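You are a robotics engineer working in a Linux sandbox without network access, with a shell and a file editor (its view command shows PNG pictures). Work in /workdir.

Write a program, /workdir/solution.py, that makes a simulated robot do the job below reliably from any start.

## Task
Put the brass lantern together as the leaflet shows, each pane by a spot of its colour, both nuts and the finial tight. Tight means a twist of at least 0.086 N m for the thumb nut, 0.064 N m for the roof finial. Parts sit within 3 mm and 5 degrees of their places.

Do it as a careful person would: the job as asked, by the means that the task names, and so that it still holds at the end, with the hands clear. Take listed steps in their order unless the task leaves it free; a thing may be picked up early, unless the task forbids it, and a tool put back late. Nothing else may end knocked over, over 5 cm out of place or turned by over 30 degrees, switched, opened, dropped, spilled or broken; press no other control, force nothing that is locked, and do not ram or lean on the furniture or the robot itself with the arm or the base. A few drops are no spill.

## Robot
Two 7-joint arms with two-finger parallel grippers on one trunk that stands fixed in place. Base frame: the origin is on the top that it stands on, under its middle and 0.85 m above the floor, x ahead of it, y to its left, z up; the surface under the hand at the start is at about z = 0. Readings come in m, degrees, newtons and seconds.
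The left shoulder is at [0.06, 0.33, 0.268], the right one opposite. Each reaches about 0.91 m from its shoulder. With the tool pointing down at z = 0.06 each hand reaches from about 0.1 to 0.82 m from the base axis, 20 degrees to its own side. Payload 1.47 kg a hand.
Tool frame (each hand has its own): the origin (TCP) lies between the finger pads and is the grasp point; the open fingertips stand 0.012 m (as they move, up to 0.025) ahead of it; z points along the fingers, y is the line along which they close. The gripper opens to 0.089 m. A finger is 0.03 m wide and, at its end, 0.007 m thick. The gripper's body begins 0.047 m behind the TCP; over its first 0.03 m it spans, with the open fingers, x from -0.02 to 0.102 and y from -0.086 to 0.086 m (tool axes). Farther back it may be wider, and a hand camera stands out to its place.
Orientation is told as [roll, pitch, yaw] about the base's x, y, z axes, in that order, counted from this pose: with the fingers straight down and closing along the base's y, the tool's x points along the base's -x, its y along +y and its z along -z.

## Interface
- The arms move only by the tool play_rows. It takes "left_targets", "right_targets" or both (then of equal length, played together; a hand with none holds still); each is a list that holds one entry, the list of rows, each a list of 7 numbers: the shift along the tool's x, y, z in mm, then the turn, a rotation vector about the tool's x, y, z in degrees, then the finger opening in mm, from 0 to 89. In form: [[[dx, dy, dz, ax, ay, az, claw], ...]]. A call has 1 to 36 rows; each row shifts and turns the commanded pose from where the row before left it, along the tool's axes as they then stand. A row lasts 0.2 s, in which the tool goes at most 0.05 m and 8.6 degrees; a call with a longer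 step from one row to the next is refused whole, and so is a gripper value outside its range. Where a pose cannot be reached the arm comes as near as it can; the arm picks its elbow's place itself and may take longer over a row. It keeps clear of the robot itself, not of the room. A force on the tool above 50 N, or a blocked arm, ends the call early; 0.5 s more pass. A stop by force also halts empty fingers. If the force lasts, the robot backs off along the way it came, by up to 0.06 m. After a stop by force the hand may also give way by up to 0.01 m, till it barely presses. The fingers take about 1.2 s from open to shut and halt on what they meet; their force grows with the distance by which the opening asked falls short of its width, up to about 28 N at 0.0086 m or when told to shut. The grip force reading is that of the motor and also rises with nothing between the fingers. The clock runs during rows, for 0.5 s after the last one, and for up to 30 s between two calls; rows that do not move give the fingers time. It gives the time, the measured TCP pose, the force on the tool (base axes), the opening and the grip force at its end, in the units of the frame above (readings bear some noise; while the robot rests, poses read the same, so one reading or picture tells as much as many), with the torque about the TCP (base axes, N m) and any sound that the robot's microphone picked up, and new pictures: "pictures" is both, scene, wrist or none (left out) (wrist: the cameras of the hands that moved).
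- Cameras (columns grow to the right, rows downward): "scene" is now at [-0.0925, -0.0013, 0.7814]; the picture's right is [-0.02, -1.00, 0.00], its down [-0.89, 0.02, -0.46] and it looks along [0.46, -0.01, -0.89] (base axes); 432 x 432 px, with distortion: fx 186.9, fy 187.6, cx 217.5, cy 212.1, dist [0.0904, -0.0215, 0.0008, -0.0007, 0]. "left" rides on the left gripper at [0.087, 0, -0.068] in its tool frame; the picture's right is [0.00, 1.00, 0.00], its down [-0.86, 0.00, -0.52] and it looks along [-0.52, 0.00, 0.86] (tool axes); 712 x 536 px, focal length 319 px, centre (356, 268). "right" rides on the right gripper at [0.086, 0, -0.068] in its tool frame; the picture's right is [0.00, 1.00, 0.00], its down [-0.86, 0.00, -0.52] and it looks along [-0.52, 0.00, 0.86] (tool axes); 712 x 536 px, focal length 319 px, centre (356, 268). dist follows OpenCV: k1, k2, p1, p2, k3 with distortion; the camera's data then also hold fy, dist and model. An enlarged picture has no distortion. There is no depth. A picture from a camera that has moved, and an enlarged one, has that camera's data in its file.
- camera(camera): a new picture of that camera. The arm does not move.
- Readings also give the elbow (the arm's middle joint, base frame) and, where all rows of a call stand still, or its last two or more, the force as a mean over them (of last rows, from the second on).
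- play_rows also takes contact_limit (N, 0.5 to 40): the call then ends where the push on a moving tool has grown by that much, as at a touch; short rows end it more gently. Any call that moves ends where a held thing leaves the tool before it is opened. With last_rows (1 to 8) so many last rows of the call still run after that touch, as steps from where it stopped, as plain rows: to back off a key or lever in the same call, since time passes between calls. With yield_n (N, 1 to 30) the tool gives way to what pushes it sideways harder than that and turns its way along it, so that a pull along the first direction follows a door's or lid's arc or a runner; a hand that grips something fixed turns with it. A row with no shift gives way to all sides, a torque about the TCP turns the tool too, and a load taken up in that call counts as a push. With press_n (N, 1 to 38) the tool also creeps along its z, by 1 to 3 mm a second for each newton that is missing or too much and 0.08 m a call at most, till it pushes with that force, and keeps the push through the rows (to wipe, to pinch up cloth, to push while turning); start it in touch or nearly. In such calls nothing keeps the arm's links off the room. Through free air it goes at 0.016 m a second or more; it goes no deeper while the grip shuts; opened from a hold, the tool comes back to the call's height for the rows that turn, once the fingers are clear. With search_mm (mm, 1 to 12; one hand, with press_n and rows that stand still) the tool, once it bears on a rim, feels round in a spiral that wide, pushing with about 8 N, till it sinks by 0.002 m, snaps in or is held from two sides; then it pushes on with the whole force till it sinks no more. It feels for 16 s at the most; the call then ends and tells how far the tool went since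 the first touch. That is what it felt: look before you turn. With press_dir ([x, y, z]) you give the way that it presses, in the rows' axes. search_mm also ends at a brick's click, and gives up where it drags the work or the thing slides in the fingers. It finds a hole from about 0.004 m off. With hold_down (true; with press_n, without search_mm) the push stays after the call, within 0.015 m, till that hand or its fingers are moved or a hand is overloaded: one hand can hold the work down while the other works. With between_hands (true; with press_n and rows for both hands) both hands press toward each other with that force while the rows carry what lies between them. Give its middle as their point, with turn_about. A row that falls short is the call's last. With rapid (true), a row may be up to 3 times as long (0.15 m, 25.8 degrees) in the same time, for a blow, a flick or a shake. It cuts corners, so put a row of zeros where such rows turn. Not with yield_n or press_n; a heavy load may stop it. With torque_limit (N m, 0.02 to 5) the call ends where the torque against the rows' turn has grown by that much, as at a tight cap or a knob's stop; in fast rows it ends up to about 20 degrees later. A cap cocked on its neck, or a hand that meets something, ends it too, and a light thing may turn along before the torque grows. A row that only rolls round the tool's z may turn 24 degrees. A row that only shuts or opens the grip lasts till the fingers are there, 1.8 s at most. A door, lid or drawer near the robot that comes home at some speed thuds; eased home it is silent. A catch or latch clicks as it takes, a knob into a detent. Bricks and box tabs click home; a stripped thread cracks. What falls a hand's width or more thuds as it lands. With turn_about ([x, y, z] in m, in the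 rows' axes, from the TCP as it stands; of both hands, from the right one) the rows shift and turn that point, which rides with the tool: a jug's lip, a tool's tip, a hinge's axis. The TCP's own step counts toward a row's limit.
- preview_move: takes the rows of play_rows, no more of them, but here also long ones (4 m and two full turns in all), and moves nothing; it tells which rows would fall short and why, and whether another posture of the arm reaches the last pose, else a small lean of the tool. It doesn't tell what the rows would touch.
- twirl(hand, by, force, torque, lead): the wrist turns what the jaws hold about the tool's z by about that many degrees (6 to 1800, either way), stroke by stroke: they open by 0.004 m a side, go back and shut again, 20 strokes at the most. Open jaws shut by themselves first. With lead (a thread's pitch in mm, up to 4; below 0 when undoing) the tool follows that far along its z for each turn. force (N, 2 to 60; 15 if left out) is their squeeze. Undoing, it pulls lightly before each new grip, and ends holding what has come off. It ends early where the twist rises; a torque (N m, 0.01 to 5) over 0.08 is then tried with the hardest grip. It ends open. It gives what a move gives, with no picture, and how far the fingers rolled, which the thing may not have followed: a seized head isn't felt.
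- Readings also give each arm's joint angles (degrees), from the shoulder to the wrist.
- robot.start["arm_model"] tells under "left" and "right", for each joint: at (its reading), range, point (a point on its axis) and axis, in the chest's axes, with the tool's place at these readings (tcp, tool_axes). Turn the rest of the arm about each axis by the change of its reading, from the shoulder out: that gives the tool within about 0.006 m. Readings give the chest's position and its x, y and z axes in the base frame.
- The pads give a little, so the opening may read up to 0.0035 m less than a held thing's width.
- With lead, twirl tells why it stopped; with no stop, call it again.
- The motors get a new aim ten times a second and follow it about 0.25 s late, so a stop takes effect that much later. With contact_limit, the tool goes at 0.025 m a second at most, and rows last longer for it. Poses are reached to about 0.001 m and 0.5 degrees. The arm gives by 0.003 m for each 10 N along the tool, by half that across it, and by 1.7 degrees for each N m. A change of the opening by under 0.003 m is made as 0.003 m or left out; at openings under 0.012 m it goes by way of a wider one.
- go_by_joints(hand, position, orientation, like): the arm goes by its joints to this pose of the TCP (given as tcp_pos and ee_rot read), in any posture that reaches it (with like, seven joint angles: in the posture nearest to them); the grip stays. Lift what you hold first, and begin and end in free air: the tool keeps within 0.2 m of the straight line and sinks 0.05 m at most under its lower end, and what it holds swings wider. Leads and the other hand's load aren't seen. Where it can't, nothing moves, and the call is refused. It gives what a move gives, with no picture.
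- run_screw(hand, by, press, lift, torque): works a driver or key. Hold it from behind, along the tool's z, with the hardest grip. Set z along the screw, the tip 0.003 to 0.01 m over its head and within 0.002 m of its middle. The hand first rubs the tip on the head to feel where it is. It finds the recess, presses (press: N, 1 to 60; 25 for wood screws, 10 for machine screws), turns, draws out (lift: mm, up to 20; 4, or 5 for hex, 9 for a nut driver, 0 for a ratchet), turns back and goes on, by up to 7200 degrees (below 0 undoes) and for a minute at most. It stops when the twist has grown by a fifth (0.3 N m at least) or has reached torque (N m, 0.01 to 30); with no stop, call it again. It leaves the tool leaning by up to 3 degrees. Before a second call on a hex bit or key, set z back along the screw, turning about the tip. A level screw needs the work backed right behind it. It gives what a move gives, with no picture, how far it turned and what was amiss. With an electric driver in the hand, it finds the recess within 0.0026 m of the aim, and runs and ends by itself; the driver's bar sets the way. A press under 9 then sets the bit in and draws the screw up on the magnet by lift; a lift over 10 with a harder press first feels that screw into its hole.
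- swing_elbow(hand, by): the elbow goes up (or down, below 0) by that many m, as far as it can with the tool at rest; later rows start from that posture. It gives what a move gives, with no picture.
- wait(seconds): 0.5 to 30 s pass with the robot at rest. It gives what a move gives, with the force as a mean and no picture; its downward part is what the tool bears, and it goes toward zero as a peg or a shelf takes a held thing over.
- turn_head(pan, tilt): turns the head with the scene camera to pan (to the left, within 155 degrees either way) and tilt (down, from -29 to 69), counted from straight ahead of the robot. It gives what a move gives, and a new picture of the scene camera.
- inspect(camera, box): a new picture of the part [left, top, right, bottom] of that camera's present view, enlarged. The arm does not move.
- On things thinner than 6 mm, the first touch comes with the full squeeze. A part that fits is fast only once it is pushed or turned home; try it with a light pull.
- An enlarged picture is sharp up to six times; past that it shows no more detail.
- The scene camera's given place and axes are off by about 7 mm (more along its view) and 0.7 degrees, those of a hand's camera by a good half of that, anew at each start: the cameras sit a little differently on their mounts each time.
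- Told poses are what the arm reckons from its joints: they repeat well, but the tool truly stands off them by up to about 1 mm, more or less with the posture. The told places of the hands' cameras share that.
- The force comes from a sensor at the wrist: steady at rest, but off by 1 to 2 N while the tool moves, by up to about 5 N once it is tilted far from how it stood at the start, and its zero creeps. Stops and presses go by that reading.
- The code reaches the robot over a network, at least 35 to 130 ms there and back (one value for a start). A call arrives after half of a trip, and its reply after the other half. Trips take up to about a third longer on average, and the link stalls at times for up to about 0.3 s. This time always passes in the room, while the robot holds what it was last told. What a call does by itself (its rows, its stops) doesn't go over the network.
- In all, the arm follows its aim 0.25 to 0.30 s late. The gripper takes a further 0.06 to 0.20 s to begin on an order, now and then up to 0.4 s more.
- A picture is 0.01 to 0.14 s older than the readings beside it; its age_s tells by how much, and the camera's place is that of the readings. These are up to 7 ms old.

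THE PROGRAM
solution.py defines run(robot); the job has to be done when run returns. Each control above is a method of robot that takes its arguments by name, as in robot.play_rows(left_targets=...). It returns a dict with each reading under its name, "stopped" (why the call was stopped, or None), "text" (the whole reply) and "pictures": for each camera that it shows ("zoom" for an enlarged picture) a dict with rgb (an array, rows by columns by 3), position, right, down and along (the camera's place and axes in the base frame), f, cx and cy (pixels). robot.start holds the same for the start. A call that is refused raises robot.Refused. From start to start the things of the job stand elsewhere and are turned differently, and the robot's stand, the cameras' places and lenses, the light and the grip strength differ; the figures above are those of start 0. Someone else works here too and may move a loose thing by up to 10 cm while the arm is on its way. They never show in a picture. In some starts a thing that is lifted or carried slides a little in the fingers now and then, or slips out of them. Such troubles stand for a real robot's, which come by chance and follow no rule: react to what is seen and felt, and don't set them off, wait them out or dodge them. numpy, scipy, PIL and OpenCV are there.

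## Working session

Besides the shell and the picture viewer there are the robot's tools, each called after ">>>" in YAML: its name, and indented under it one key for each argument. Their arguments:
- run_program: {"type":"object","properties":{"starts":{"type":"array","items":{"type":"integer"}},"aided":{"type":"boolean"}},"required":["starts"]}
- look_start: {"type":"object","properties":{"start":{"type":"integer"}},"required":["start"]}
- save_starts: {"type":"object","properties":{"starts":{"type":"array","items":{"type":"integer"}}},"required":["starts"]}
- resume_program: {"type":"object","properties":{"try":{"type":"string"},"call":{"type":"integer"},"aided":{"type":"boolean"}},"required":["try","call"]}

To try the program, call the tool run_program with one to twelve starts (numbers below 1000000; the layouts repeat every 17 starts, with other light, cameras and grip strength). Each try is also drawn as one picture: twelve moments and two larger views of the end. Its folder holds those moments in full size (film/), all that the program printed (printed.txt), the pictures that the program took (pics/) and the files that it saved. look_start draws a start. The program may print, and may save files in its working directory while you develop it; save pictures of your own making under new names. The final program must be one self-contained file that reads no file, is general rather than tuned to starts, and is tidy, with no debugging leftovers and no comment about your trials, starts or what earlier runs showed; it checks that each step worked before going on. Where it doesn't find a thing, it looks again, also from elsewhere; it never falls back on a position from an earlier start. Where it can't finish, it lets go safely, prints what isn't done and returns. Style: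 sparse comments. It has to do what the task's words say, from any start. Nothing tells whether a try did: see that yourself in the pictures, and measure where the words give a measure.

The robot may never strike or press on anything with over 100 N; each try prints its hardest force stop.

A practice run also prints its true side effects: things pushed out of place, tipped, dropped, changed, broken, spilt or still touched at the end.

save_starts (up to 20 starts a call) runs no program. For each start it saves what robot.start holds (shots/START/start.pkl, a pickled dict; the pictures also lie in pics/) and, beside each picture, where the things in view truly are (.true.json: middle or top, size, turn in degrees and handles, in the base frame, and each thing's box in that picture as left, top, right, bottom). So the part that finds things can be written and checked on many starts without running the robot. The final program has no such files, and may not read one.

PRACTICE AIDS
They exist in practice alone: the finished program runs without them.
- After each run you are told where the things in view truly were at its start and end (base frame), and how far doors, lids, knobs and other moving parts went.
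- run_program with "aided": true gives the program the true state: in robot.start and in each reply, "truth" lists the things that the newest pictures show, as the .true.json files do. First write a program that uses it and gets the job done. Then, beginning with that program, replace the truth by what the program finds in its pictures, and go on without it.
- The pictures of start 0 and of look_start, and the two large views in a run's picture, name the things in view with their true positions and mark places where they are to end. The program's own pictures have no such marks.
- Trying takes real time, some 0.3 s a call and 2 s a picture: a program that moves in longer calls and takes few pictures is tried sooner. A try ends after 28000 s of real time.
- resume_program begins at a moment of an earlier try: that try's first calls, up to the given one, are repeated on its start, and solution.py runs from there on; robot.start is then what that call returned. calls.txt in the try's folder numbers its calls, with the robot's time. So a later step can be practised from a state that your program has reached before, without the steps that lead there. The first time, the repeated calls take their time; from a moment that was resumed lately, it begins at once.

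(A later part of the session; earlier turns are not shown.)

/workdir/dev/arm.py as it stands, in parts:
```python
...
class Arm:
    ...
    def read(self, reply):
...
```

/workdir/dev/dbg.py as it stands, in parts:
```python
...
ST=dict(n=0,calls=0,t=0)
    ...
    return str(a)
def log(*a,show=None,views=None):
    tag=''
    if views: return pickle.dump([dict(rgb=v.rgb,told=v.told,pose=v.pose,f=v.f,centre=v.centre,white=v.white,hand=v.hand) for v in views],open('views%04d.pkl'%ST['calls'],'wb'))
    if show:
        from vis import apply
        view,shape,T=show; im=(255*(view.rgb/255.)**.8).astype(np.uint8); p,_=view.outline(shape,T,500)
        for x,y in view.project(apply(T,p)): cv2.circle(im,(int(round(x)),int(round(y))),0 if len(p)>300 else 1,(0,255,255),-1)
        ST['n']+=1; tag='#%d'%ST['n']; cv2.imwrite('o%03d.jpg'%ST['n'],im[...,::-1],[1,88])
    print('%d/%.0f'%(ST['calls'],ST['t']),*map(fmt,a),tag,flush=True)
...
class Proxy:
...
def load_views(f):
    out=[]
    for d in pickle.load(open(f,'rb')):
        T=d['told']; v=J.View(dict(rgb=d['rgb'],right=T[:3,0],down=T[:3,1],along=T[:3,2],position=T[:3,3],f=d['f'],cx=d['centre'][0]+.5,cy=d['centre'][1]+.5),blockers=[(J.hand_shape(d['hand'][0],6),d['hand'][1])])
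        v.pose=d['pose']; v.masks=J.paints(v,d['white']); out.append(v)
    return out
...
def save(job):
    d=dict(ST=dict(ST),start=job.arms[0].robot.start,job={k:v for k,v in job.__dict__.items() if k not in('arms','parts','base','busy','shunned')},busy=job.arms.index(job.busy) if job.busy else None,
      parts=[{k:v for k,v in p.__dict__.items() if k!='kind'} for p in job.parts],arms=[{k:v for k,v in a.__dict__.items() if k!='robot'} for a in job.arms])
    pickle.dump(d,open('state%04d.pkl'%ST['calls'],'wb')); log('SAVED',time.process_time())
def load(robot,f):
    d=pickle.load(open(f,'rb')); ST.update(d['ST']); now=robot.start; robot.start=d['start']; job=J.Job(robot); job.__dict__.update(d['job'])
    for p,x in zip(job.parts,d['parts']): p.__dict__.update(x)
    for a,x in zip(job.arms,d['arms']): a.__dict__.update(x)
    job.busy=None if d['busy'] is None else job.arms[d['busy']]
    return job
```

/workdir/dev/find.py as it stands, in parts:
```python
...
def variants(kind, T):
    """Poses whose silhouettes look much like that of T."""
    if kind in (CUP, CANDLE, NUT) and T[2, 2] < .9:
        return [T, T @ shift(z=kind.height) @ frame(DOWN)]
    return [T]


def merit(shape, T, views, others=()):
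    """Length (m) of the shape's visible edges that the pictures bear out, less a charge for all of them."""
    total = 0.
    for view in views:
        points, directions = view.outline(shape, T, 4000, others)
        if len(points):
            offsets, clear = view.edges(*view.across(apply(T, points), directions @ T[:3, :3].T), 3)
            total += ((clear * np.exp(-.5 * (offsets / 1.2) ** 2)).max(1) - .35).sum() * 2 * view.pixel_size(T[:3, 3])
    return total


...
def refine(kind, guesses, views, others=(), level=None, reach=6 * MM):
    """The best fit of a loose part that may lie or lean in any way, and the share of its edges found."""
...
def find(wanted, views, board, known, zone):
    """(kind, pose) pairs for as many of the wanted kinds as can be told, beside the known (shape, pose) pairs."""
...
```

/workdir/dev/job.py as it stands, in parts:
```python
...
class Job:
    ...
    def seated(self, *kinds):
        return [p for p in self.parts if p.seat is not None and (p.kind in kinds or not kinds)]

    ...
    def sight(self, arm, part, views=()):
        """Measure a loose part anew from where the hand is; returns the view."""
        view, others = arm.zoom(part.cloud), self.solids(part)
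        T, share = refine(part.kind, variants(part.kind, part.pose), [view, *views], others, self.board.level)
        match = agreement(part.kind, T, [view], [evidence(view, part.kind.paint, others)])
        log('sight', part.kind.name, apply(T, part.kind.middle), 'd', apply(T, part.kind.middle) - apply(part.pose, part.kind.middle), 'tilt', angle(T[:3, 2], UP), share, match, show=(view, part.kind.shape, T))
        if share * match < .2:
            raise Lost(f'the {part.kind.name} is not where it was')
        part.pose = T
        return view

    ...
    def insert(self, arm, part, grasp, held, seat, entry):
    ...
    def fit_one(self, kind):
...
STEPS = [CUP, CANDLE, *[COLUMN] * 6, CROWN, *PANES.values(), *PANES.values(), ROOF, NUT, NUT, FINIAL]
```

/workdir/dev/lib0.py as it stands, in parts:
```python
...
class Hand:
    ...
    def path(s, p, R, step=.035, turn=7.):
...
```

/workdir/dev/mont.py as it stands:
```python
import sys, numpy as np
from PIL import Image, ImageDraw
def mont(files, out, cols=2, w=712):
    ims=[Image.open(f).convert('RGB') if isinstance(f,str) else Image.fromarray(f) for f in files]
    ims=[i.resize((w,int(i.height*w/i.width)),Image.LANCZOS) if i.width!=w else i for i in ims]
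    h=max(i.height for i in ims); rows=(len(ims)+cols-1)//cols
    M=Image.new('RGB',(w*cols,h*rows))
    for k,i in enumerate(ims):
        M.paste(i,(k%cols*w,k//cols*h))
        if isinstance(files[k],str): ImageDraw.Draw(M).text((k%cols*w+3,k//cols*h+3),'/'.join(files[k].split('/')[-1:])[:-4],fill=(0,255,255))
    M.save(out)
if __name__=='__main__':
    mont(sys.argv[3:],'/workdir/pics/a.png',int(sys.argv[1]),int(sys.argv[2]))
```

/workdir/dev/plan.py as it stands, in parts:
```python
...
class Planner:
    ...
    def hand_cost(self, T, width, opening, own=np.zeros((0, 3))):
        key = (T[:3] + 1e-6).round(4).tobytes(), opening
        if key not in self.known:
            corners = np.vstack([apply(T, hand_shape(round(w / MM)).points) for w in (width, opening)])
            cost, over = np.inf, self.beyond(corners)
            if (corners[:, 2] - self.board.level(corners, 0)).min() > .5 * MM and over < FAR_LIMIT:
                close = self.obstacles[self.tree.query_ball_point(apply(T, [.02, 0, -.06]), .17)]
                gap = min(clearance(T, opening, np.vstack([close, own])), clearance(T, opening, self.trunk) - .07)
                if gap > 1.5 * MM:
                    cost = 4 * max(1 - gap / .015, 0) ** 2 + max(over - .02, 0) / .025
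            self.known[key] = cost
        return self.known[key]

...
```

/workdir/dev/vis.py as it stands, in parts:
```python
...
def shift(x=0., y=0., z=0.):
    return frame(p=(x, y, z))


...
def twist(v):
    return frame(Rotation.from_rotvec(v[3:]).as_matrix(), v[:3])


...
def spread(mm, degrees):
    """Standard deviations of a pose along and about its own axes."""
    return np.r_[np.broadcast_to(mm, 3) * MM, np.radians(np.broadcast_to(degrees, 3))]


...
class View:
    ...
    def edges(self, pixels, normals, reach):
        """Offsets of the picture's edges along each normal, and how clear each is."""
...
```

>>> run_program:
  starts: [0,6]

```text
start 0: the program ran to its end; ended at 414 s after 221 calls; force stops 0; side effects: none; picture: runs/017_start0/film.png
truly, at the start (base frame, m): lantern base middle [0.292, 0.015, 0.075], turned -90.0 degrees; candle cup middle [0.212, 0.14, 0.024], turned -90.0 degrees; short candle middle [0.362, 0.338, 0.037], turned 38.0 degrees; lantern column middle [0.207, 0.345, 0.05], turned -90.0 degrees; lantern column middle [0.207, 0.3, 0.05], turned -90.0 degrees; lantern column middle [0.207, 0.255, 0.05], turned -90.0 degrees; lantern column middle [0.257, 0.345, 0.05], turned -90.0 degrees; lantern column middle [0.257, 0.3, 0.05], turned -90.0 degrees; lantern column middle [0.257, 0.255, 0.05], turned -90.0 degrees; slotted crown middle [0.332, 0.19, 0.024], turned -90.0 degrees; red pane middle [0.198, -0.195, 0.059], turned -90.0 degrees; green pane middle [0.238, -0.12, 0.059], turned -90.0 degrees; blue pane middle [0.278, -0.195, 0.059], turned -90.0 degrees; red pane middle [0.278, -0.12, 0.059], turned -90.0 degrees; green pane middle [0.238, -0.195, 0.059], turned -90.0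 degrees; blue pane middle [0.198, -0.12, 0.059], turned -90.0 degrees
truly, at the end (base frame, m): lantern base middle [0.292, 0.015, 0.075], turned -90.0 degrees; candle cup middle [0.292, 0.014, 0.04], turned -66.0 degrees; short candle middle [0.292, 0.013, 0.057], turned 40.0 degrees; lantern column middle [0.293, -0.051, 0.066], turned -161.0 degrees; lantern column middle [0.292, 0.082, 0.066], turned -137.0 degrees; lantern column middle [0.234, 0.048, 0.066], turned -112.0 degrees; lantern column middle [0.349, 0.048, 0.066], turned -175.0 degrees; lantern column middle [0.35, -0.018, 0.066], turned 50.0 degrees; lantern column middle [0.235, -0.018, 0.066], turned -26.0 degrees; slotted crown middle [0.332, 0.19, 0.024], turned -90.0 degrees; red pane middle [0.198, -0.195, 0.059], turned -90.0 degrees; green pane middle [0.238, -0.12, 0.059], turned -90.0 degrees; blue pane middle [0.278, -0.195, 0.059], turned -90.0 degrees; red pane middle [0.278, -0.12, 0.059], turned -90.0 degrees; green pane middle [0.238, -0.195, 0.059], turned -90.0 degrees; blue pane middle [0.198, -0.12, 0.059], turned -90.0 degrees
(left hand): TOUCH 
166/318 lowered False [0.2 0.2 0.0 0.2 -0.2 -0.1] [0.2000 -0.3000 0.6000] 
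169/320 seated column -0.0001244 [0.7 0.8 0.9 -0.5 0.1 -0.0] 0.797 #24
169/320 SAVED 37.21 
169/320 plan seat column left -178 135.2 tilt 25 
176/334 sight column [0.2066 0.3006 0.0499] d [0.0003 0.0008 0.0029] tilt 0.3312 0.8091 0.8506 #25
179/339 grip column 0.0148 [0.3 0.3 -0.1 -0.0 -0.0 -0.0] [-0.2000 -0.2000 0.3000] 
185/346 hold column [0.4 -1.0 -0.5 -0.5 -0.4 0.3] 0.8213 0.0148 [-0.4000 -0.5000 0.2000] #26
186/346 lantern base [0.2923 0.0152 0.0125] d [-0.3 -0.7 0.2 -0.1 0.0 -0.0] 0.5744 #27
187/348 above [-0.2 0.1 0.0 -0.2 0.1 -0.1] 
189/357   stop play_rows stopped in row 3 (left hand): TOUCH 
189/357 lowered False [-0.3 -0.9 -0.1 -0.2 -0.0 -0.1] [-0.3000 -0.7000 0.9000] 
192/360 seated column 0.0002679 [0.0 -0.5 0.5 -0.0 -0.2 0.2] 0.7938 #28
192/360 SAVED 39.6 
192/360 plan seat column left -169.3 120.2 tilt 25 
198/374 sight column [0.2072 0.3458 0.0497] d [0.0013 0.0002 0.0039] tilt 0.168 0.8705 0.855 #29
201/379 grip column 0.0144 [0.3 -0.1 -0.1 0.1 -0.1 -0.0] [-0.4000 -0.3000 0.3000] 
208/388 hold column [-0.9 -0.6 -0.3 -0.8 0.0 0.2] 0.7992 0.0144 [-0.2000 -0.6000 0.2000] #30
209/388 lantern base [0.2914 0.0154 0.0121] d [0.2 0.9 -0.4 0.0 -0.0 -0.1] 0.5652 #31
210/390 above [0.2 0.2 0.0 -0.2 0.0 -0.2] 
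212/399   stop play_rows stopped in row 3 (left hand): TOUCH 
212/399 lowered False [0.5 -1.1 -0.7 -0.2 -0.1 -0.2] [-0.8000 -0.2000 0.8000] 
215/402 seated column 0.0004554 [-0.7 -1.4 0.7 0.2 -0.5 -0.2] 0.5146 #32
215/402 SAVED 42.25 
215/402 plan seat crown left -89.77 150.2 tilt 0.0001146 
221/414   stop play_rows stopped in row 20 (left hand): TOUCH 
Traceback (most recent call last):
  File "solution.py", line 8, in run
    job.fit_one(k); save(job)
    ~~~~~~~~~~~^^^
  File "/workdir/dev/job.py", line 374, in fit_one
    self.advance(part)
    ~~~~~~~~~~~~^^^^^^
  File "/workdir/dev/job.py", line 350, in advance
    return self.insert(arm, part, grasp, self.pick(arm, part, grasp, views), seat, entry)
                                         ~~~~~~~~~^^^^^^^^^^^^^^^^^^^^^^^^^
  File "/workdir/dev/job.py", line 232, in pick
    self.travel(arm, planned @ shift(z=-STANDOFF), apply(inv(grasp.pose), part.kind.shape.points))
    ~~~~~~~~~~~^^^^^^^^^^^^^^^^^^^^^^^^^^^^^^^^^^^^^^^^^^^^^^^^^^^^^^^^^^^^^^^^^^^^^^^^^^^^^^^^^^^
  File "/workdir/dev/job.py", line 82, in travel
    raise Setback('something is in the way')
arm.Setback: something is in the way

start 6: the program ran to its end; ended at 138 s after 67 calls; force stops 0; side effects: none; picture: runs/017_start6/film.png
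truly, at the start (base frame, m): lantern base middle [0.292, 0.015, 0.075], turned -90.0 degrees; candle cup middle [0.404, -0.05, 0.024], turned -50.0 degrees; short candle middle [0.203, 0.422, 0.011], turned 0.0 degrees; lantern column middle [0.207, 0.345, 0.05], turned -90.0 degrees; lantern column middle [0.207, 0.3, 0.05], turned -90.0 degrees; lantern column middle [0.207, 0.255, 0.05], turned -90.0 degrees; lantern column middle [0.257, 0.345, 0.05], turned -90.0 degrees; lantern column middle [0.257, 0.3, 0.05], turned -90.0 degrees; lantern column middle [0.257, 0.255, 0.05], turned -90.0 degrees; slotted crown middle [0.332, 0.19, 0.024], turned -90.0 degrees; red pane middle [0.198, -0.195, 0.059], turned -90.0 degrees; green pane middle [0.238, -0.12, 0.059], turned -90.0 degrees; blue pane middle [0.278, -0.195, 0.059], turned -90.0 degrees; red pane middle [0.278, -0.12, 0.059], turned -90.0 degrees; green pane middle [0.238, -0.195, 0.059], turned -90.0 degrees; blue pane middle [0.198, -0.12, 0.059], turned -90.0 degrees
truly, at the end (base frame, m): lantern base middle [0.292, 0.015, 0.075], turned -90.0 degrees; candle cup middle [0.292, 0.015, 0.04], turned -137.0 degrees; short candle middle [0.203, 0.422, 0.011], turned 0.0 degrees; lantern column middle [0.207, 0.345, 0.05], turned -90.0 degrees; lantern column middle [0.207, 0.3, 0.05], turned -90.0 degrees; lantern column middle [0.207, 0.255, 0.05], turned -90.0 degrees; lantern column middle [0.257, 0.345, 0.05], turned -90.0 degrees; lantern column middle [0.257, 0.3, 0.05], turned -90.0 degrees; lantern column middle [0.257, 0.255, 0.05], turned -90.0 degrees; slotted crown middle [0.332, 0.19, 0.024], turned -90.0 degrees; red pane middle [0.198, -0.195, 0.059], turned -90.0 degrees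; green pane middle [0.238, -0.12, 0.059], turned -90.0 degrees; blue pane middle [0.278, -0.195, 0.059], turned -90.0 degrees; red pane middle [0.278, -0.12, 0.059], turned -90.0 degrees; green pane middle [0.238, -0.195, 0.059], turned -90.0 degrees; blue pane middle [0.198, -0.12, 0.059], turned -90.0 degrees
22/43 calib right [-4.5 3.5 -4.2 0.2 -0.2 -0.0] [0.2923 0.0151 0.0121] [0.72 0.75 0.7 0.73] 1.125 
33/65 calib left [7.0 0.8 2.8 -0.6 -0.0 -0.2] [0.2924 0.0154 0.0122] [0.69 0.68 0.66 0.69] 1.749 
33/65 search [('roof', ([0.396, -0.32, 0.047], 7)) ('finial', ([0.139, -0.234, 0.015], 88)) ('nut', ([0.475, -0.231, 0.009], 91)) ('candle', ([0.203, 0.427, 0.01], 89)) ('nut', ([0.336, -0.165, 0.023], 87))] 
33/65 board [0.2929 0.0164] [0.1196 0.3684] [blue red green blue red green] 
33/65 SAVED 12.71 
33/65 plan seat cup left 118.2 30.26 tilt 0.0001146 
38/86 sight cup [0.4036 -0.0495 0.0247] d [-0.0017 -0.0002 0.0012] tilt 0.7617 0.74 0.9329 #1
41/92 grip cup 0.0333 [-0.0 0.1 -0.2 -0.0 -0.1 -0.2] [0.2000 0.1000 0.3000] 
47/103 hold cup [0.9 -0.2 0.2 -0.1 0.3 0.0] 0.5804 0.0333 [-0.1000 0.3000 -0.2000] #2
48/103 lantern base [0.2919 0.0151 0.0128] d [-0.2 0.4 0.5 0.0 0.0 -0.0] 0.6016 #3
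49/105 above [-0.2 0.1 -0.3 -0.1 0.3 -0.0] 
50/107   stop play_rows stopped in row 5 (left hand): TOUCH 
50/107 lowered False [-0.3 -0.7 -0.1 -0.1 0.3 -0.0] [-0.3000 0.6000 0.6000] 
53/110 seated cup 9.203e-05 [0.4 0.3 -0.0 0.5 -0.0 0.0] 0.6303 #4
53/110 SAVED 15.5 
58/117 sight candle [0.2023 0.4270 0.0113] d [-0.0003 0.0002 0.0012] tilt 92.47 0.6031 0.8116 #5
61/121 sight candle [0.2024 0.4267 0.0113] d [0.0000 -0.0003 0.0000] tilt 89.96 0.5669 0.6202 #6
61/121 plan move candle left 35 [0.0003 -0.5731 -0.8195] [0.3426 0.3380 0.0120] [0.0 0.0 1.0] [-0.1422 -0.8067 -0.5736] 
67/138 sight candle [0.2023 0.4260 0.0113] d [-0.0000 -0.0007 -0.0000] tilt 89.18 0.5022 0.3263 #7
Traceback (most recent call last):
  File "solution.py", line 8, in run
    job.fit_one(k); save(job)
    ~~~~~~~~~~~^^^
  File "/workdir/dev/job.py", line 374, in fit_one
    self.advance(part)
    ~~~~~~~~~~~~^^^^^^
  File "/workdir/dev/job.py", line 367, in advance
    return self.set_down(arm, part, grasp, self.pick(arm, part, grasp, views), goal)
                                           ~~~~~~~~~^^^^^^^^^^^^^^^^^^^^^^^^^
  File "/workdir/dev/job.py", line 233, in pick
    self.sight(arm, part, views)
    ~~~~~~~~~~^^^^^^^^^^^^^^^^^^
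  File "/workdir/dev/job.py", line 200, in sight
    raise Lost(f'the {part.kind.name} is not where it was')
job.Lost: the candle is not where it was
```

```bash
cd /workdir; grep -E "plan|lowered|seated|hold" runs/017_start0/printed.txt | cut -c1-120 | head -28; ls runs/017_start0/film | tail -4; python dev/mont.py 2 700 runs/017_start0/film/$(ls runs/017_start0/film | tail -1) runs/017_start0/film/$(ls runs/017_start0/film | tail -2 | head -1) runs/017_start6/o007.jpg runs/017_start0/o031.jpg
```

```text
33/61 plan seat cup right -173.6 -149.9 tilt 0.0001146 
50/106 hold cup [-0.5 0.1 -0.4 0.2 0.4 -0.0] 0.4311 0.0337 [0.0000 -0.3000 -0.3000] #2
53/109 lowered False [0.1 -0.0 -0.1 0.1 -0.1 0.2] [0.1000 -0.2000 0.6000] 
56/112 seated cup 0.0001457 [-0.1 0.8 0.6 -0.2 -0.1 -0.0] 0.6106 #4
56/112 plan seat candle left 88.39 90.74 tilt 0.0001146 
73/144 hold candle [-1.1 0.0 0.4 -0.4 0.1 0.1] 0.4992 0.0218 [0.0000 -0.2000 -0.3000] #6
76/149 lowered False [0.1 -0.7 0.6 -0.1 0.1 0.2] [-0.7000 -0.3000 0.5000] 
79/152 seated candle -0.0006303 [-2.2 -1.5 0.4 0.0 0.1 -0.4] 0.7658 #8
79/152 plan seat column right -93.26 -29.81 tilt 0.0001146 
97/187 hold column [0.1 0.1 1.2 -0.1 0.1 -0.3] 0.6594 0.0148 [0.1000 -0.4000 -0.4000] #10
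100/196 lowered False [-0.2 -0.1 -0.9 -0.2 0.2 -0.2] [-0.3000 -0.4000 0.4000] 
103/198 seated column 0.0008974 [-0.4 -0.6 2.2 0.2 -0.2 0.6] 0.6139 #12
103/198 plan seat column right 131.2 -89.34 tilt 10 
119/229 hold column [0.6 -0.1 -0.4 0.6 -0.3 0.2] 0.6295 0.0148 [0.2000 -0.2000 -0.3000] #14
122/238 lowered False [0.6 0.9 -0.9 0.1 0.1 -0.2] [0.0000 -0.3000 0.4000] 
125/241 seated column 0.0007704 [0.6 0.3 0.9 -0.4 -0.0 -0.4] 0.6351 #16
125/241 plan seat column left -170.7 105.6 tilt 16 
142/274 hold column [-0.8 -0.5 0.2 -0.7 0.0 -0.0] 0.7383 0.0144 [-0.2000 -0.7000 -0.5000] #18
145/282 lowered False [-0.5 -0.8 0.1 -0.1 0.1 -0.0] [-0.7 -1.3 0.5] 
148/285 seated column 2.821e-05 [-0.2 0.0 0.7 -0.1 -0.5 -0.6] 0.757 #20
148/285 plan seat column left 119.1 90.09 tilt 25 
163/309 hold column [0.8 0.1 -1.6 0.2 -0.8 -0.1] 0.7177 0.0137 [-0.7000 0.1000 -0.4000] #22
166/318 lowered False [0.2 0.2 0.0 0.2 -0.2 -0.1] [0.2000 -0.3000 0.6000] 
169/320 seated column -0.0001244 [0.7 0.8 0.9 -0.5 0.1 -0.0] 0.797 #24
169/320 plan seat column left -178 135.2 tilt 25 
185/346 hold column [0.4 -1.0 -0.5 -0.5 -0.4 0.3] 0.8213 0.0148 [-0.4000 -0.5000 0.2000] #26
189/357 lowered False [-0.3 -0.9 -0.1 -0.2 -0.0 -0.1] [-0.3000 -0.7000 0.9000] 
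192/360 seated column 0.0002679 [0.0 -0.5 0.5 -0.0 -0.2 0.2] 0.7938 #28
08_221s.png
09_282s.png
10_335s.png
11_414s.png
```

View /workdir/pics/a.png

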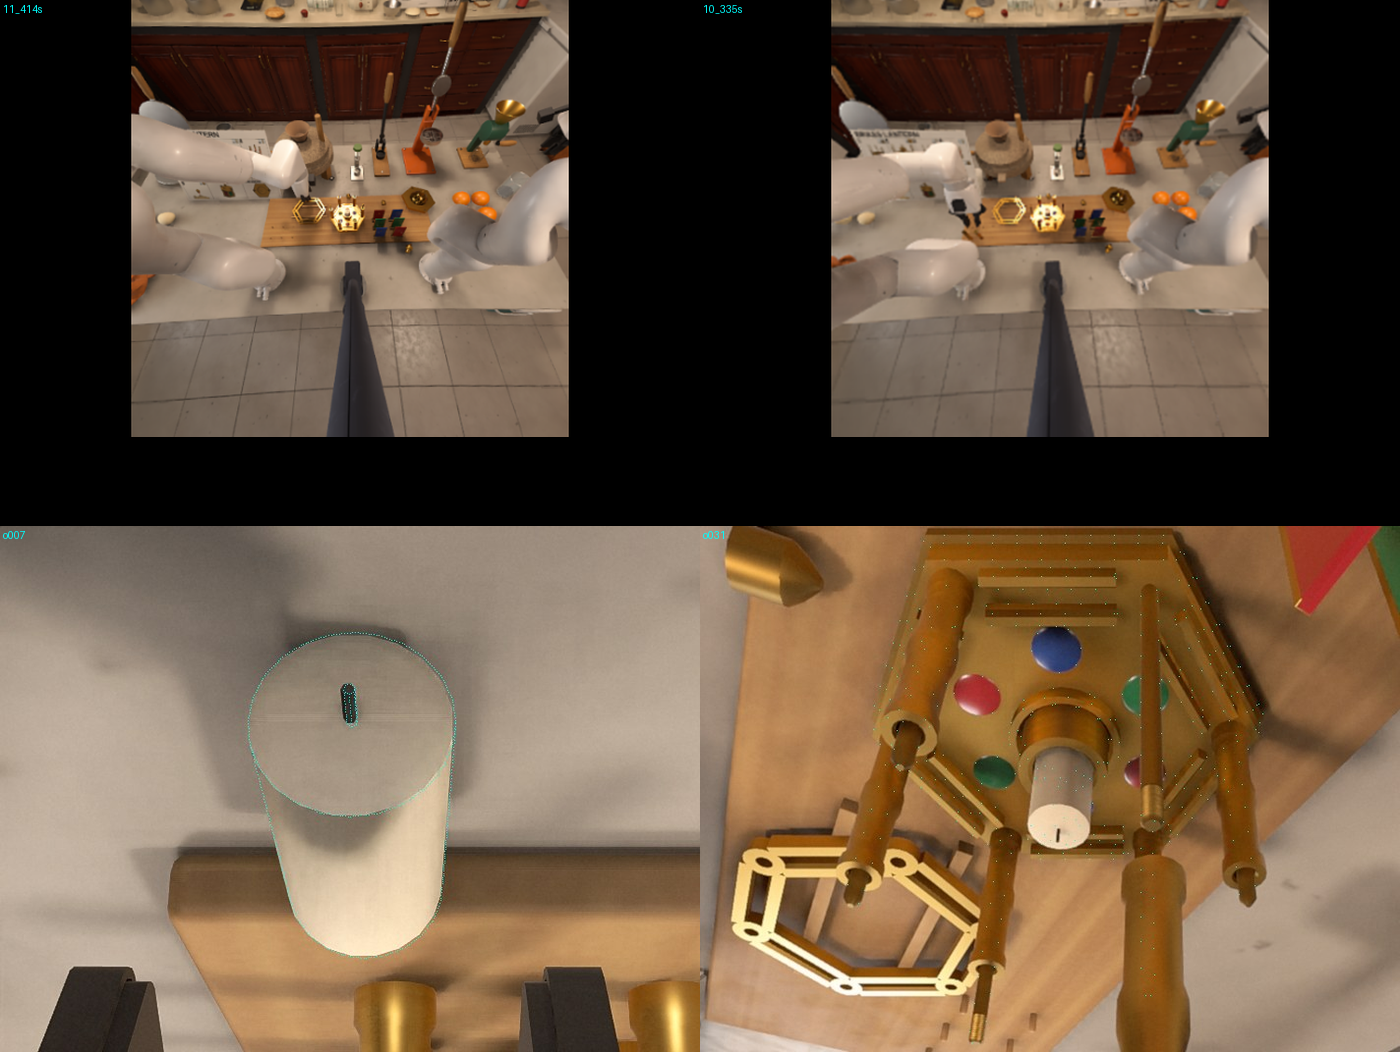

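```bash
cd /workdir; sed -i 's|max(over - .02, 0) / .025|max(over + .01, 0) / .012|' dev/plan.py; sed -i "s/        if share \* match < .2:\n            raise Lost/XX/" dev/job.py; python - <<'EOF'
s=open('/workdir/dev/job.py').read()
s=s.replace("        if share * match < .2:\n            raise Lost","        if share * (1 + match) < .55:\n            raise Lost")
open('/workdir/dev/job.py','w').write(s)
EOF
cat > dev/res.sh <<'EOF'
#!/bin/bash
# res.sh TRY CALL [N steps]: writes a solution.py that resumes from a saved state
cat > /workdir/solution.py <<EOT
import sys; sys.path.insert(0,'/workdir/dev')
from dbg import *
def run(robot):
    job=load(Proxy(robot),'/workdir/runs/$1/state%04d.pkl'%$2)
    try:
        for k in J.STEPS[len(job.seated())-1:][:${3:-99}]:
            job.fit_one(k); save(job)
    except Exception: print(traceback.format_exc()[-500:])
EOT
EOF
chmod +x dev/res.sh; dev/res.sh 017_start0 215
```

```text
(no output)
```

>>> resume_program:
  try: "017_start0"
  call: 215

```text
start 0: the program ran to its end; ended at 448 s after 28 calls; force stops 0; side effects: none; picture: runs/018_start0/film.png
truly, at the start (base frame, m): lantern base middle [0.292, 0.015, 0.075], turned -90.0 degrees; candle cup middle [0.212, 0.14, 0.024], turned -90.0 degrees; short candle middle [0.362, 0.338, 0.037], turned 38.0 degrees; lantern column middle [0.207, 0.345, 0.05], turned -90.0 degrees; lantern column middle [0.207, 0.3, 0.05], turned -90.0 degrees; lantern column middle [0.207, 0.255, 0.05], turned -90.0 degrees; lantern column middle [0.257, 0.345, 0.05], turned -90.0 degrees; lantern column middle [0.257, 0.3, 0.05], turned -90.0 degrees; lantern column middle [0.257, 0.255, 0.05], turned -90.0 degrees; slotted crown middle [0.332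, 0.19, 0.024], turned -90.0 degrees; red pane middle [0.198, -0.195, 0.059], turned -90.0 degrees; green pane middle [0.238, -0.12, 0.059], turned -90.0 degrees; blue pane middle [0.278, -0.195, 0.059], turned -90.0 degrees; red pane middle [0.278, -0.12, 0.059], turned -90.0 degrees; green pane middle [0.238, -0.195, 0.059], turned -90.0 degrees; blue pane middle [0.198, -0.12, 0.059], turned -90.0 degrees
truly, at the end (base frame, m): lantern base middle [0.292, 0.015, 0.075], turned -90.0 degrees; candle cup middle [0.292, 0.014, 0.04], turned -66.0 degrees; short candle middle [0.292, 0.013, 0.057], turned 40.0 degrees; lantern column middle [0.293, -0.051, 0.066], turned -161.0 degrees; lantern column middle [0.234, 0.048, 0.066], turned -112.0 degrees; lantern column middle [0.349, 0.048, 0.066], turned -175.0 degrees; lantern column middle [0.35, -0.018, 0.066], turned 50.0 degrees; lantern column middle [0.235, -0.018, 0.066], turned -26.0 degrees; slotted crown middle [0.292, 0.014, 0.107], turned 90.0 degrees; red pane middle [0.197, -0.195, 0.059], turned -90.0 degrees; green pane middle [0.237, -0.12, 0.059], turned -90.0 degrees; blue pane middle [0.277, -0.195, 0.059], turned -90.0 degrees; red pane middle [0.277, -0.12, 0.059], turned -90.0 degrees; green pane middle [0.237, -0.195, 0.059], turned -90.0 degrees; blue pane middle [0.197, -0.12, 0.059], turned -90.0 degrees; lantern roof middle [0.38, -0.323, 0.047], turned 13.0 degrees
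215/402 plan seat crown left -29.82 150.2 tilt 0.0001146 
222/415 sight crown [0.3320 0.1909 0.0246] d [-0.0001 0.0015 0.0013] tilt 0.0412 0.6422 0.9534 #33
224/419   stop play_rows stopped in row 10 (left hand): TOUCH 
225/421 grip crown 0.0211 [-0.7 0.1 -1.5 -0.1 -0.2 -0.1] [-0.2 -1.1 1.9] 
231/429 hold crown [-0.7 -0.6 1.2 0.1 0.1 -0.0] 0.5839 0.0207 [-0.2 -0.8 -1.2] #34
232/429 lantern base [0.2917 0.0157 0.0124] d [0.3 -0.3 0.4 0.0 0.0 0.0] 0.5772 #35
233/431 above [0.4 0.3 0.1 -0.1 0.2 -0.3] 
234/434   stop play_rows stopped in row 14 (left hand): TOUCH 
234/434 lowered False [0.6 0.4 -0.0 -0.0 -0.0 -0.3] [0.1000 -0.1000 0.2000] 
237/437 seated crown 4.773e-05 [0.7 0.2 -0.1 -0.1 0.1 0.4] 0.5774 #36
237/437 SAVED 3.57 
237/437 plan seat red pane left 90.77 90.16 tilt 0.0001146 
243/448 sight red pane [0.2770 -0.1184 0.0591] d [-0.0010 0.0035 -0.0027] tilt 3.493 0.3304 0.6194 #37
~~~~~~~~~~^^^^^^
  File "/workdir/dev/job.py", line 350, in advance
    return self.insert(arm, part, grasp, self.pick(arm, part, grasp, views), seat, entry)
                                         ~~~~~~~~~^^^^^^^^^^^^^^^^^^^^^^^^^
  File "/workdir/dev/job.py", line 233, in pick
    self.sight(arm, part, views)
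    ~~~~~~~~~~^^^^^^^^^^^^^^^^^^
  File "/workdir/dev/job.py", line 200, in sight
    raise Lost(f'the {part.kind.name} is not where it was')
job.Lost: the red pane is not where it was
```

View /workdir/runs/018_start0/o037.jpg

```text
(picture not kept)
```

```bash
cd /workdir; ls runs/018_start0/pics | tail -4; du -sh runs; df -h . | tail -1; python - <<'EOF'
s=open('/workdir/dev/dbg.py').read()
s=s.replace("        ST['n']+=1; tag=","        pickle.dump(dict(views=[pack(view)],T=T,what=a[:2],before=ST.get('before')),open('o%03d.pkl'%(ST['n']+1),'wb'))\n        ST['n']+=1; tag=")
s=s.replace("""pickle.dump([dict(rgb=v.rgb,told=v.told,pose=v.pose,f=v.f,centre=v.centre,white=v.white,hand=v.hand) for v in views],open""","pickle.dump(dict(views=[pack(v) for v in views]),open")
s=s.replace("def log(*a","def pack(v): return dict(rgb=cv2.imencode('.png',v.rgb)[1],told=v.told,pose=v.pose,f=v.f,centre=v.centre,white=v.white,hand=v.hand)\ndef log(*a")
s=s.replace("    for d in pickle.load(open(f,'rb')):\n","    D=pickle.load(open(f,'rb'))\n    for d in D['views'] if isinstance(D,dict) else D:\n        if d['rgb'].ndim<3: d['rgb']=cv2.imdecode(d['rgb'],1)\n")
s=s.replace("KINDS=[","""_zoom=J.Arm.zoom
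def zoom(self,*a):
    ST['before']=[(p.kind.name,p.pose,p.seat) for p in JOB[0].parts]; return _zoom(self,*a)
J.Arm.zoom=zoom
JOB=[None]; _init=J.Job.__init__
def init(self,r): _init(self,r); JOB[0]=self
J.Job.__init__=init
KINDS=[""")
open('/workdir/dev/dbg.py','w').write(s)
s=open('/workdir/dev/job.py').read()
s=s.replace("refine(part.kind, variants(part.kind, part.pose), [view, *views], others, self.board.level)","refine(part.kind, jittered(part.kind, part.pose), [view, *views], others, self.board.level)")
open('/workdir/dev/job.py','w').write(s)
s=open('/workdir/dev/find.py').read()
s=s.replace("def merit(",'''def jittered(kind, T, count=8):
    """Guesses round T, to keep a fit from settling on the wrong ones of several close edges."""
    steps = np.random.default_rng(0).normal(size=(count, 6)) * spread(1.8, (1.5, 1.5, 3 if kind.symmetry else 0))
    return variants(kind, T) + [T @ shift(*kind.middle) @ twist(step) @ shift(*-kind.middle) for step in steps]


def merit(''')
open('/workdir/dev/find.py','w').write(s)
EOF
dev/res.sh 018_start0 237; ls runs/018_start0
```

```text
277_zoom.json
277_zoom.png
284_zoom.json
284_zoom.png
852M	runs
/dev/vda        252G  2.5G   79G   3% /
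calls.txt
film
film.png
o033.jpg
o034.jpg
o035.jpg
o036.jpg
o037.jpg
pics
printed.txt
solution.py
state0237.pkl
```

>>> resume_program:
  try: "018_start0"
  call: 237

```text
start 0: the program ran to its end; ended at 553 s after 75 calls; force stops 0; side effects: none; picture: runs/019_start0/film.png
truly, at the start (base frame, m): lantern base middle [0.292, 0.015, 0.075], turned -90.0 degrees; candle cup middle [0.212, 0.14, 0.024], turned -90.0 degrees; short candle middle [0.362, 0.338, 0.037], turned 38.0 degrees; lantern column middle [0.207, 0.345, 0.05], turned -90.0 degrees; lantern column middle [0.207, 0.3, 0.05], turned -90.0 degrees; lantern column middle [0.207, 0.255, 0.05], turned -90.0 degrees; lantern column middle [0.257, 0.345, 0.05], turned -90.0 degrees; lantern column middle [0.257, 0.3, 0.05], turned -90.0 degrees; lantern column middle [0.257, 0.255, 0.05], turned -90.0 degrees; slotted crown middle [0.332, 0.19, 0.024], turned -90.0 degrees; red pane middle [0.198, -0.195, 0.059], turned -90.0 degrees; green pane middle [0.238, -0.12, 0.059], turned -90.0 degrees; blue pane middle [0.278, -0.195, 0.059], turned -90.0 degrees; red pane middle [0.278, -0.12, 0.059], turned -90.0 degrees; green pane middle [0.238, -0.195, 0.059], turned -90.0 degrees; blue pane middle [0.198, -0.12, 0.059], turned -90.0 degrees
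truly, at the end (base frame, m): lantern base middle [0.292, 0.015, 0.075], turned -90.0 degrees; candle cup middle [0.292, 0.014, 0.04], turned -66.0 degrees; short candle middle [0.292, 0.013, 0.057], turned 40.0 degrees; lantern column middle [0.293, -0.051, 0.066], turned -161.0 degrees; lantern column middle [0.292, 0.082, 0.066], turned -137.0 degrees; lantern column middle [0.235, 0.048, 0.066], turned -112.0 degrees; lantern column middle [0.349, 0.048, 0.066], turned -175.0 degrees; lantern column middle [0.35, -0.018, 0.066], turned 50.0 degrees; lantern column middle [0.235, -0.018, 0.066], turned -26.0 degrees; slotted crown middle [0.293, 0.015, 0.107], turned 90.0 degrees; red pane middle [0.43, -0.117, 0.01], turned 162.0 degrees; green pane middle [0.283, -0.035, 0.135], turned -46.0 degrees; blue pane middle [0.281, 0.064, 0.137], turned 49.0 degrees; red pane middle [0.234, 0.014, 0.075], turned -90.0 degrees; green pane middle [0.237, -0.195, 0.059], turned -90.0 degrees; blue pane middle [0.197, -0.12, 0.059], turned -90.0 degrees
 30 (left hand): TOUCH 
255/471 lowered False [0.6 -0.4 1.9 -0.1 -0.3 -0.2] [0.3000 -0.6000 0.2000] 
258/474 seated red pane -0.001884 [-1.0 -1.3 3.8 -0.3 -1.5 -0.1] 0.6653 #40
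258/474 SAVED 3.434 
258/474 plan seat green pane left 90.56 150.5 tilt 0.0001146 
264/484 sight green pane [0.2375 -0.1269 0.0619] d [0.0002 -0.0044 0.0092] tilt 2.843 0.643 0.6433 #41
267/489 grip green pane 0.0044 [-0.2 0.1 -0.7 0.1 0.2 -0.1] [0.2000 -0.5000 -0.3000] 
273/497 hold green pane [0.8 -1.1 -2.0 -0.2 0.7 -0.1] 0.5222 0.0044 [0.3000 -0.7000 -0.6000] #42
274/497 lantern crown [0.2912 0.0151 0.1037] d [-0.1 -0.1 -0.1 0.0 0.1 -0.0] 0.6351 #43
275/499 above [0.4 0.8 -0.9 -0.0 0.1 -0.1] 
276/500   stop play_rows stopped in row 3 (left hand): TOUCH 
276/500 lowered False [-0.2 0.6 -87.7 -0.0 0.3 -0.1] [0.7 -1.2 0.0] 
279/503 seated green pane 0.08772 [-0.2 -0.1 -1.5 0.4 0.1 -0.8] 0.4192 #44
279/503 SAVED 5.248 
279/503 plan seat blue pane left 91.93 -149.6 tilt 0.0001146 
285/513 sight blue pane [0.2772 -0.1991 0.0604] d [0.0008 0.0008 0.0085] tilt 0.9445 0.5469 0.6994 #45
288/518 grip blue pane 0.0048 [-0.3 0.1 1.0 0.1 -0.0 0.6] [0.3000 -0.8000 -0.3000] 
294/526 hold blue pane [3.1 -1.2 -2.5 0.9 5.2 -0.1] 0.5305 0.0044 [-0.1000 -0.5000 -0.7000] #46
295/526 lantern crown [0.2916 0.0161 0.1040] d [-0.8 -0.7 0.3 0.0 -0.0 0.1] 0.5994 #47
296/528 above [0.5 0.6 -0.2 -0.3 -0.2 0.1] 
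297/529   stop play_rows stopped in row 3 (left hand): TOUCH 
297/529 lowered False [-8.3 2.3 -85.3 -0.2 -0.1 0.1] [-0.1000 -0.7000 0.6000] 
300/532 seated blue pane 0.0857 [-1.5 -1.4 -0.6 0.3 -0.6 0.0] 0.4691 #48
300/532 SAVED 7.008 
300/532 plan seat red pane left 92.51 90.59 tilt 10 
306/543 sight red pane [0.1977 -0.1952 0.0633] d [0.0033 0.0053 0.0082] tilt 0.9099 0.537 0.7914 #49
309/548 grip red pane 0.0041 [-0.5 -0.1 0.1 -0.2 0.1 0.0] [0.2000 -0.7000 -0.2000] 
312/553   stop go_by_joints stopped (left hand): the held thing left the tool; the commanded pose is now the measured one 
312/553   sound thud 
ump
    reply = self.call('go_by_joints', hand=self.name, position=T[:3, 3].tolist(), orientation=angles.tolist(),
                      like=np.degrees(joints).tolist())
  File "/workdir/dev/arm.py", line 104, in call
    return self.read(getattr(self.robot, control)(**arguments))
           ~~~~~~~~~^^^^^^^^^^^^^^^^^^^^^^^^^^^^^^^^^^^^^^^^^^^
  File "/workdir/dev/arm.py", line 99, in read
    raise Setback('the part slipped out of the fingers')
arm.Setback: the part slipped out of the fingers
```

```bash
cd /workdir; head -8 runs/019_start0/printed.txt | cut -c1-150; python dev/mont.py 3 500 runs/019_start0/o0{41,42,43,45,46,47}.jpg
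```

```text
237/437 plan seat red pane left 90.77 90.16 tilt 0.0001146 
243/448 sight red pane [0.2793 -0.1188 0.0597] d [0.0014 0.0030 -0.0021] tilt 0.2852 0.4798 0.46 #37
246/454 grip red pane 0.0059 [0.2 1.1 0.7 -0.1 0.2 1.6] [-1.0 -0.5 -0.1] 
252/462 hold red pane [1.6 0.3 2.1 -0.2 -2.0 -0.2] 0.6362 0.0044 [-0.2000 -0.4000 -0.6000] #38
253/462 lantern crown [0.2912 0.0150 0.1038] d [1.1 0.4 0.4 -0.0 -0.1 0.3] 0.6466 #39
254/464 above [0.1 -0.2 -0.2 -0.1 -0.3 -0.2] 
255/471   stop play_rows stopped in row 30 (left hand): TOUCH 
255/471 lowered False [0.6 -0.4 1.9 -0.1 -0.3 -0.2] [0.3000 -0.6000 0.2000] 
```

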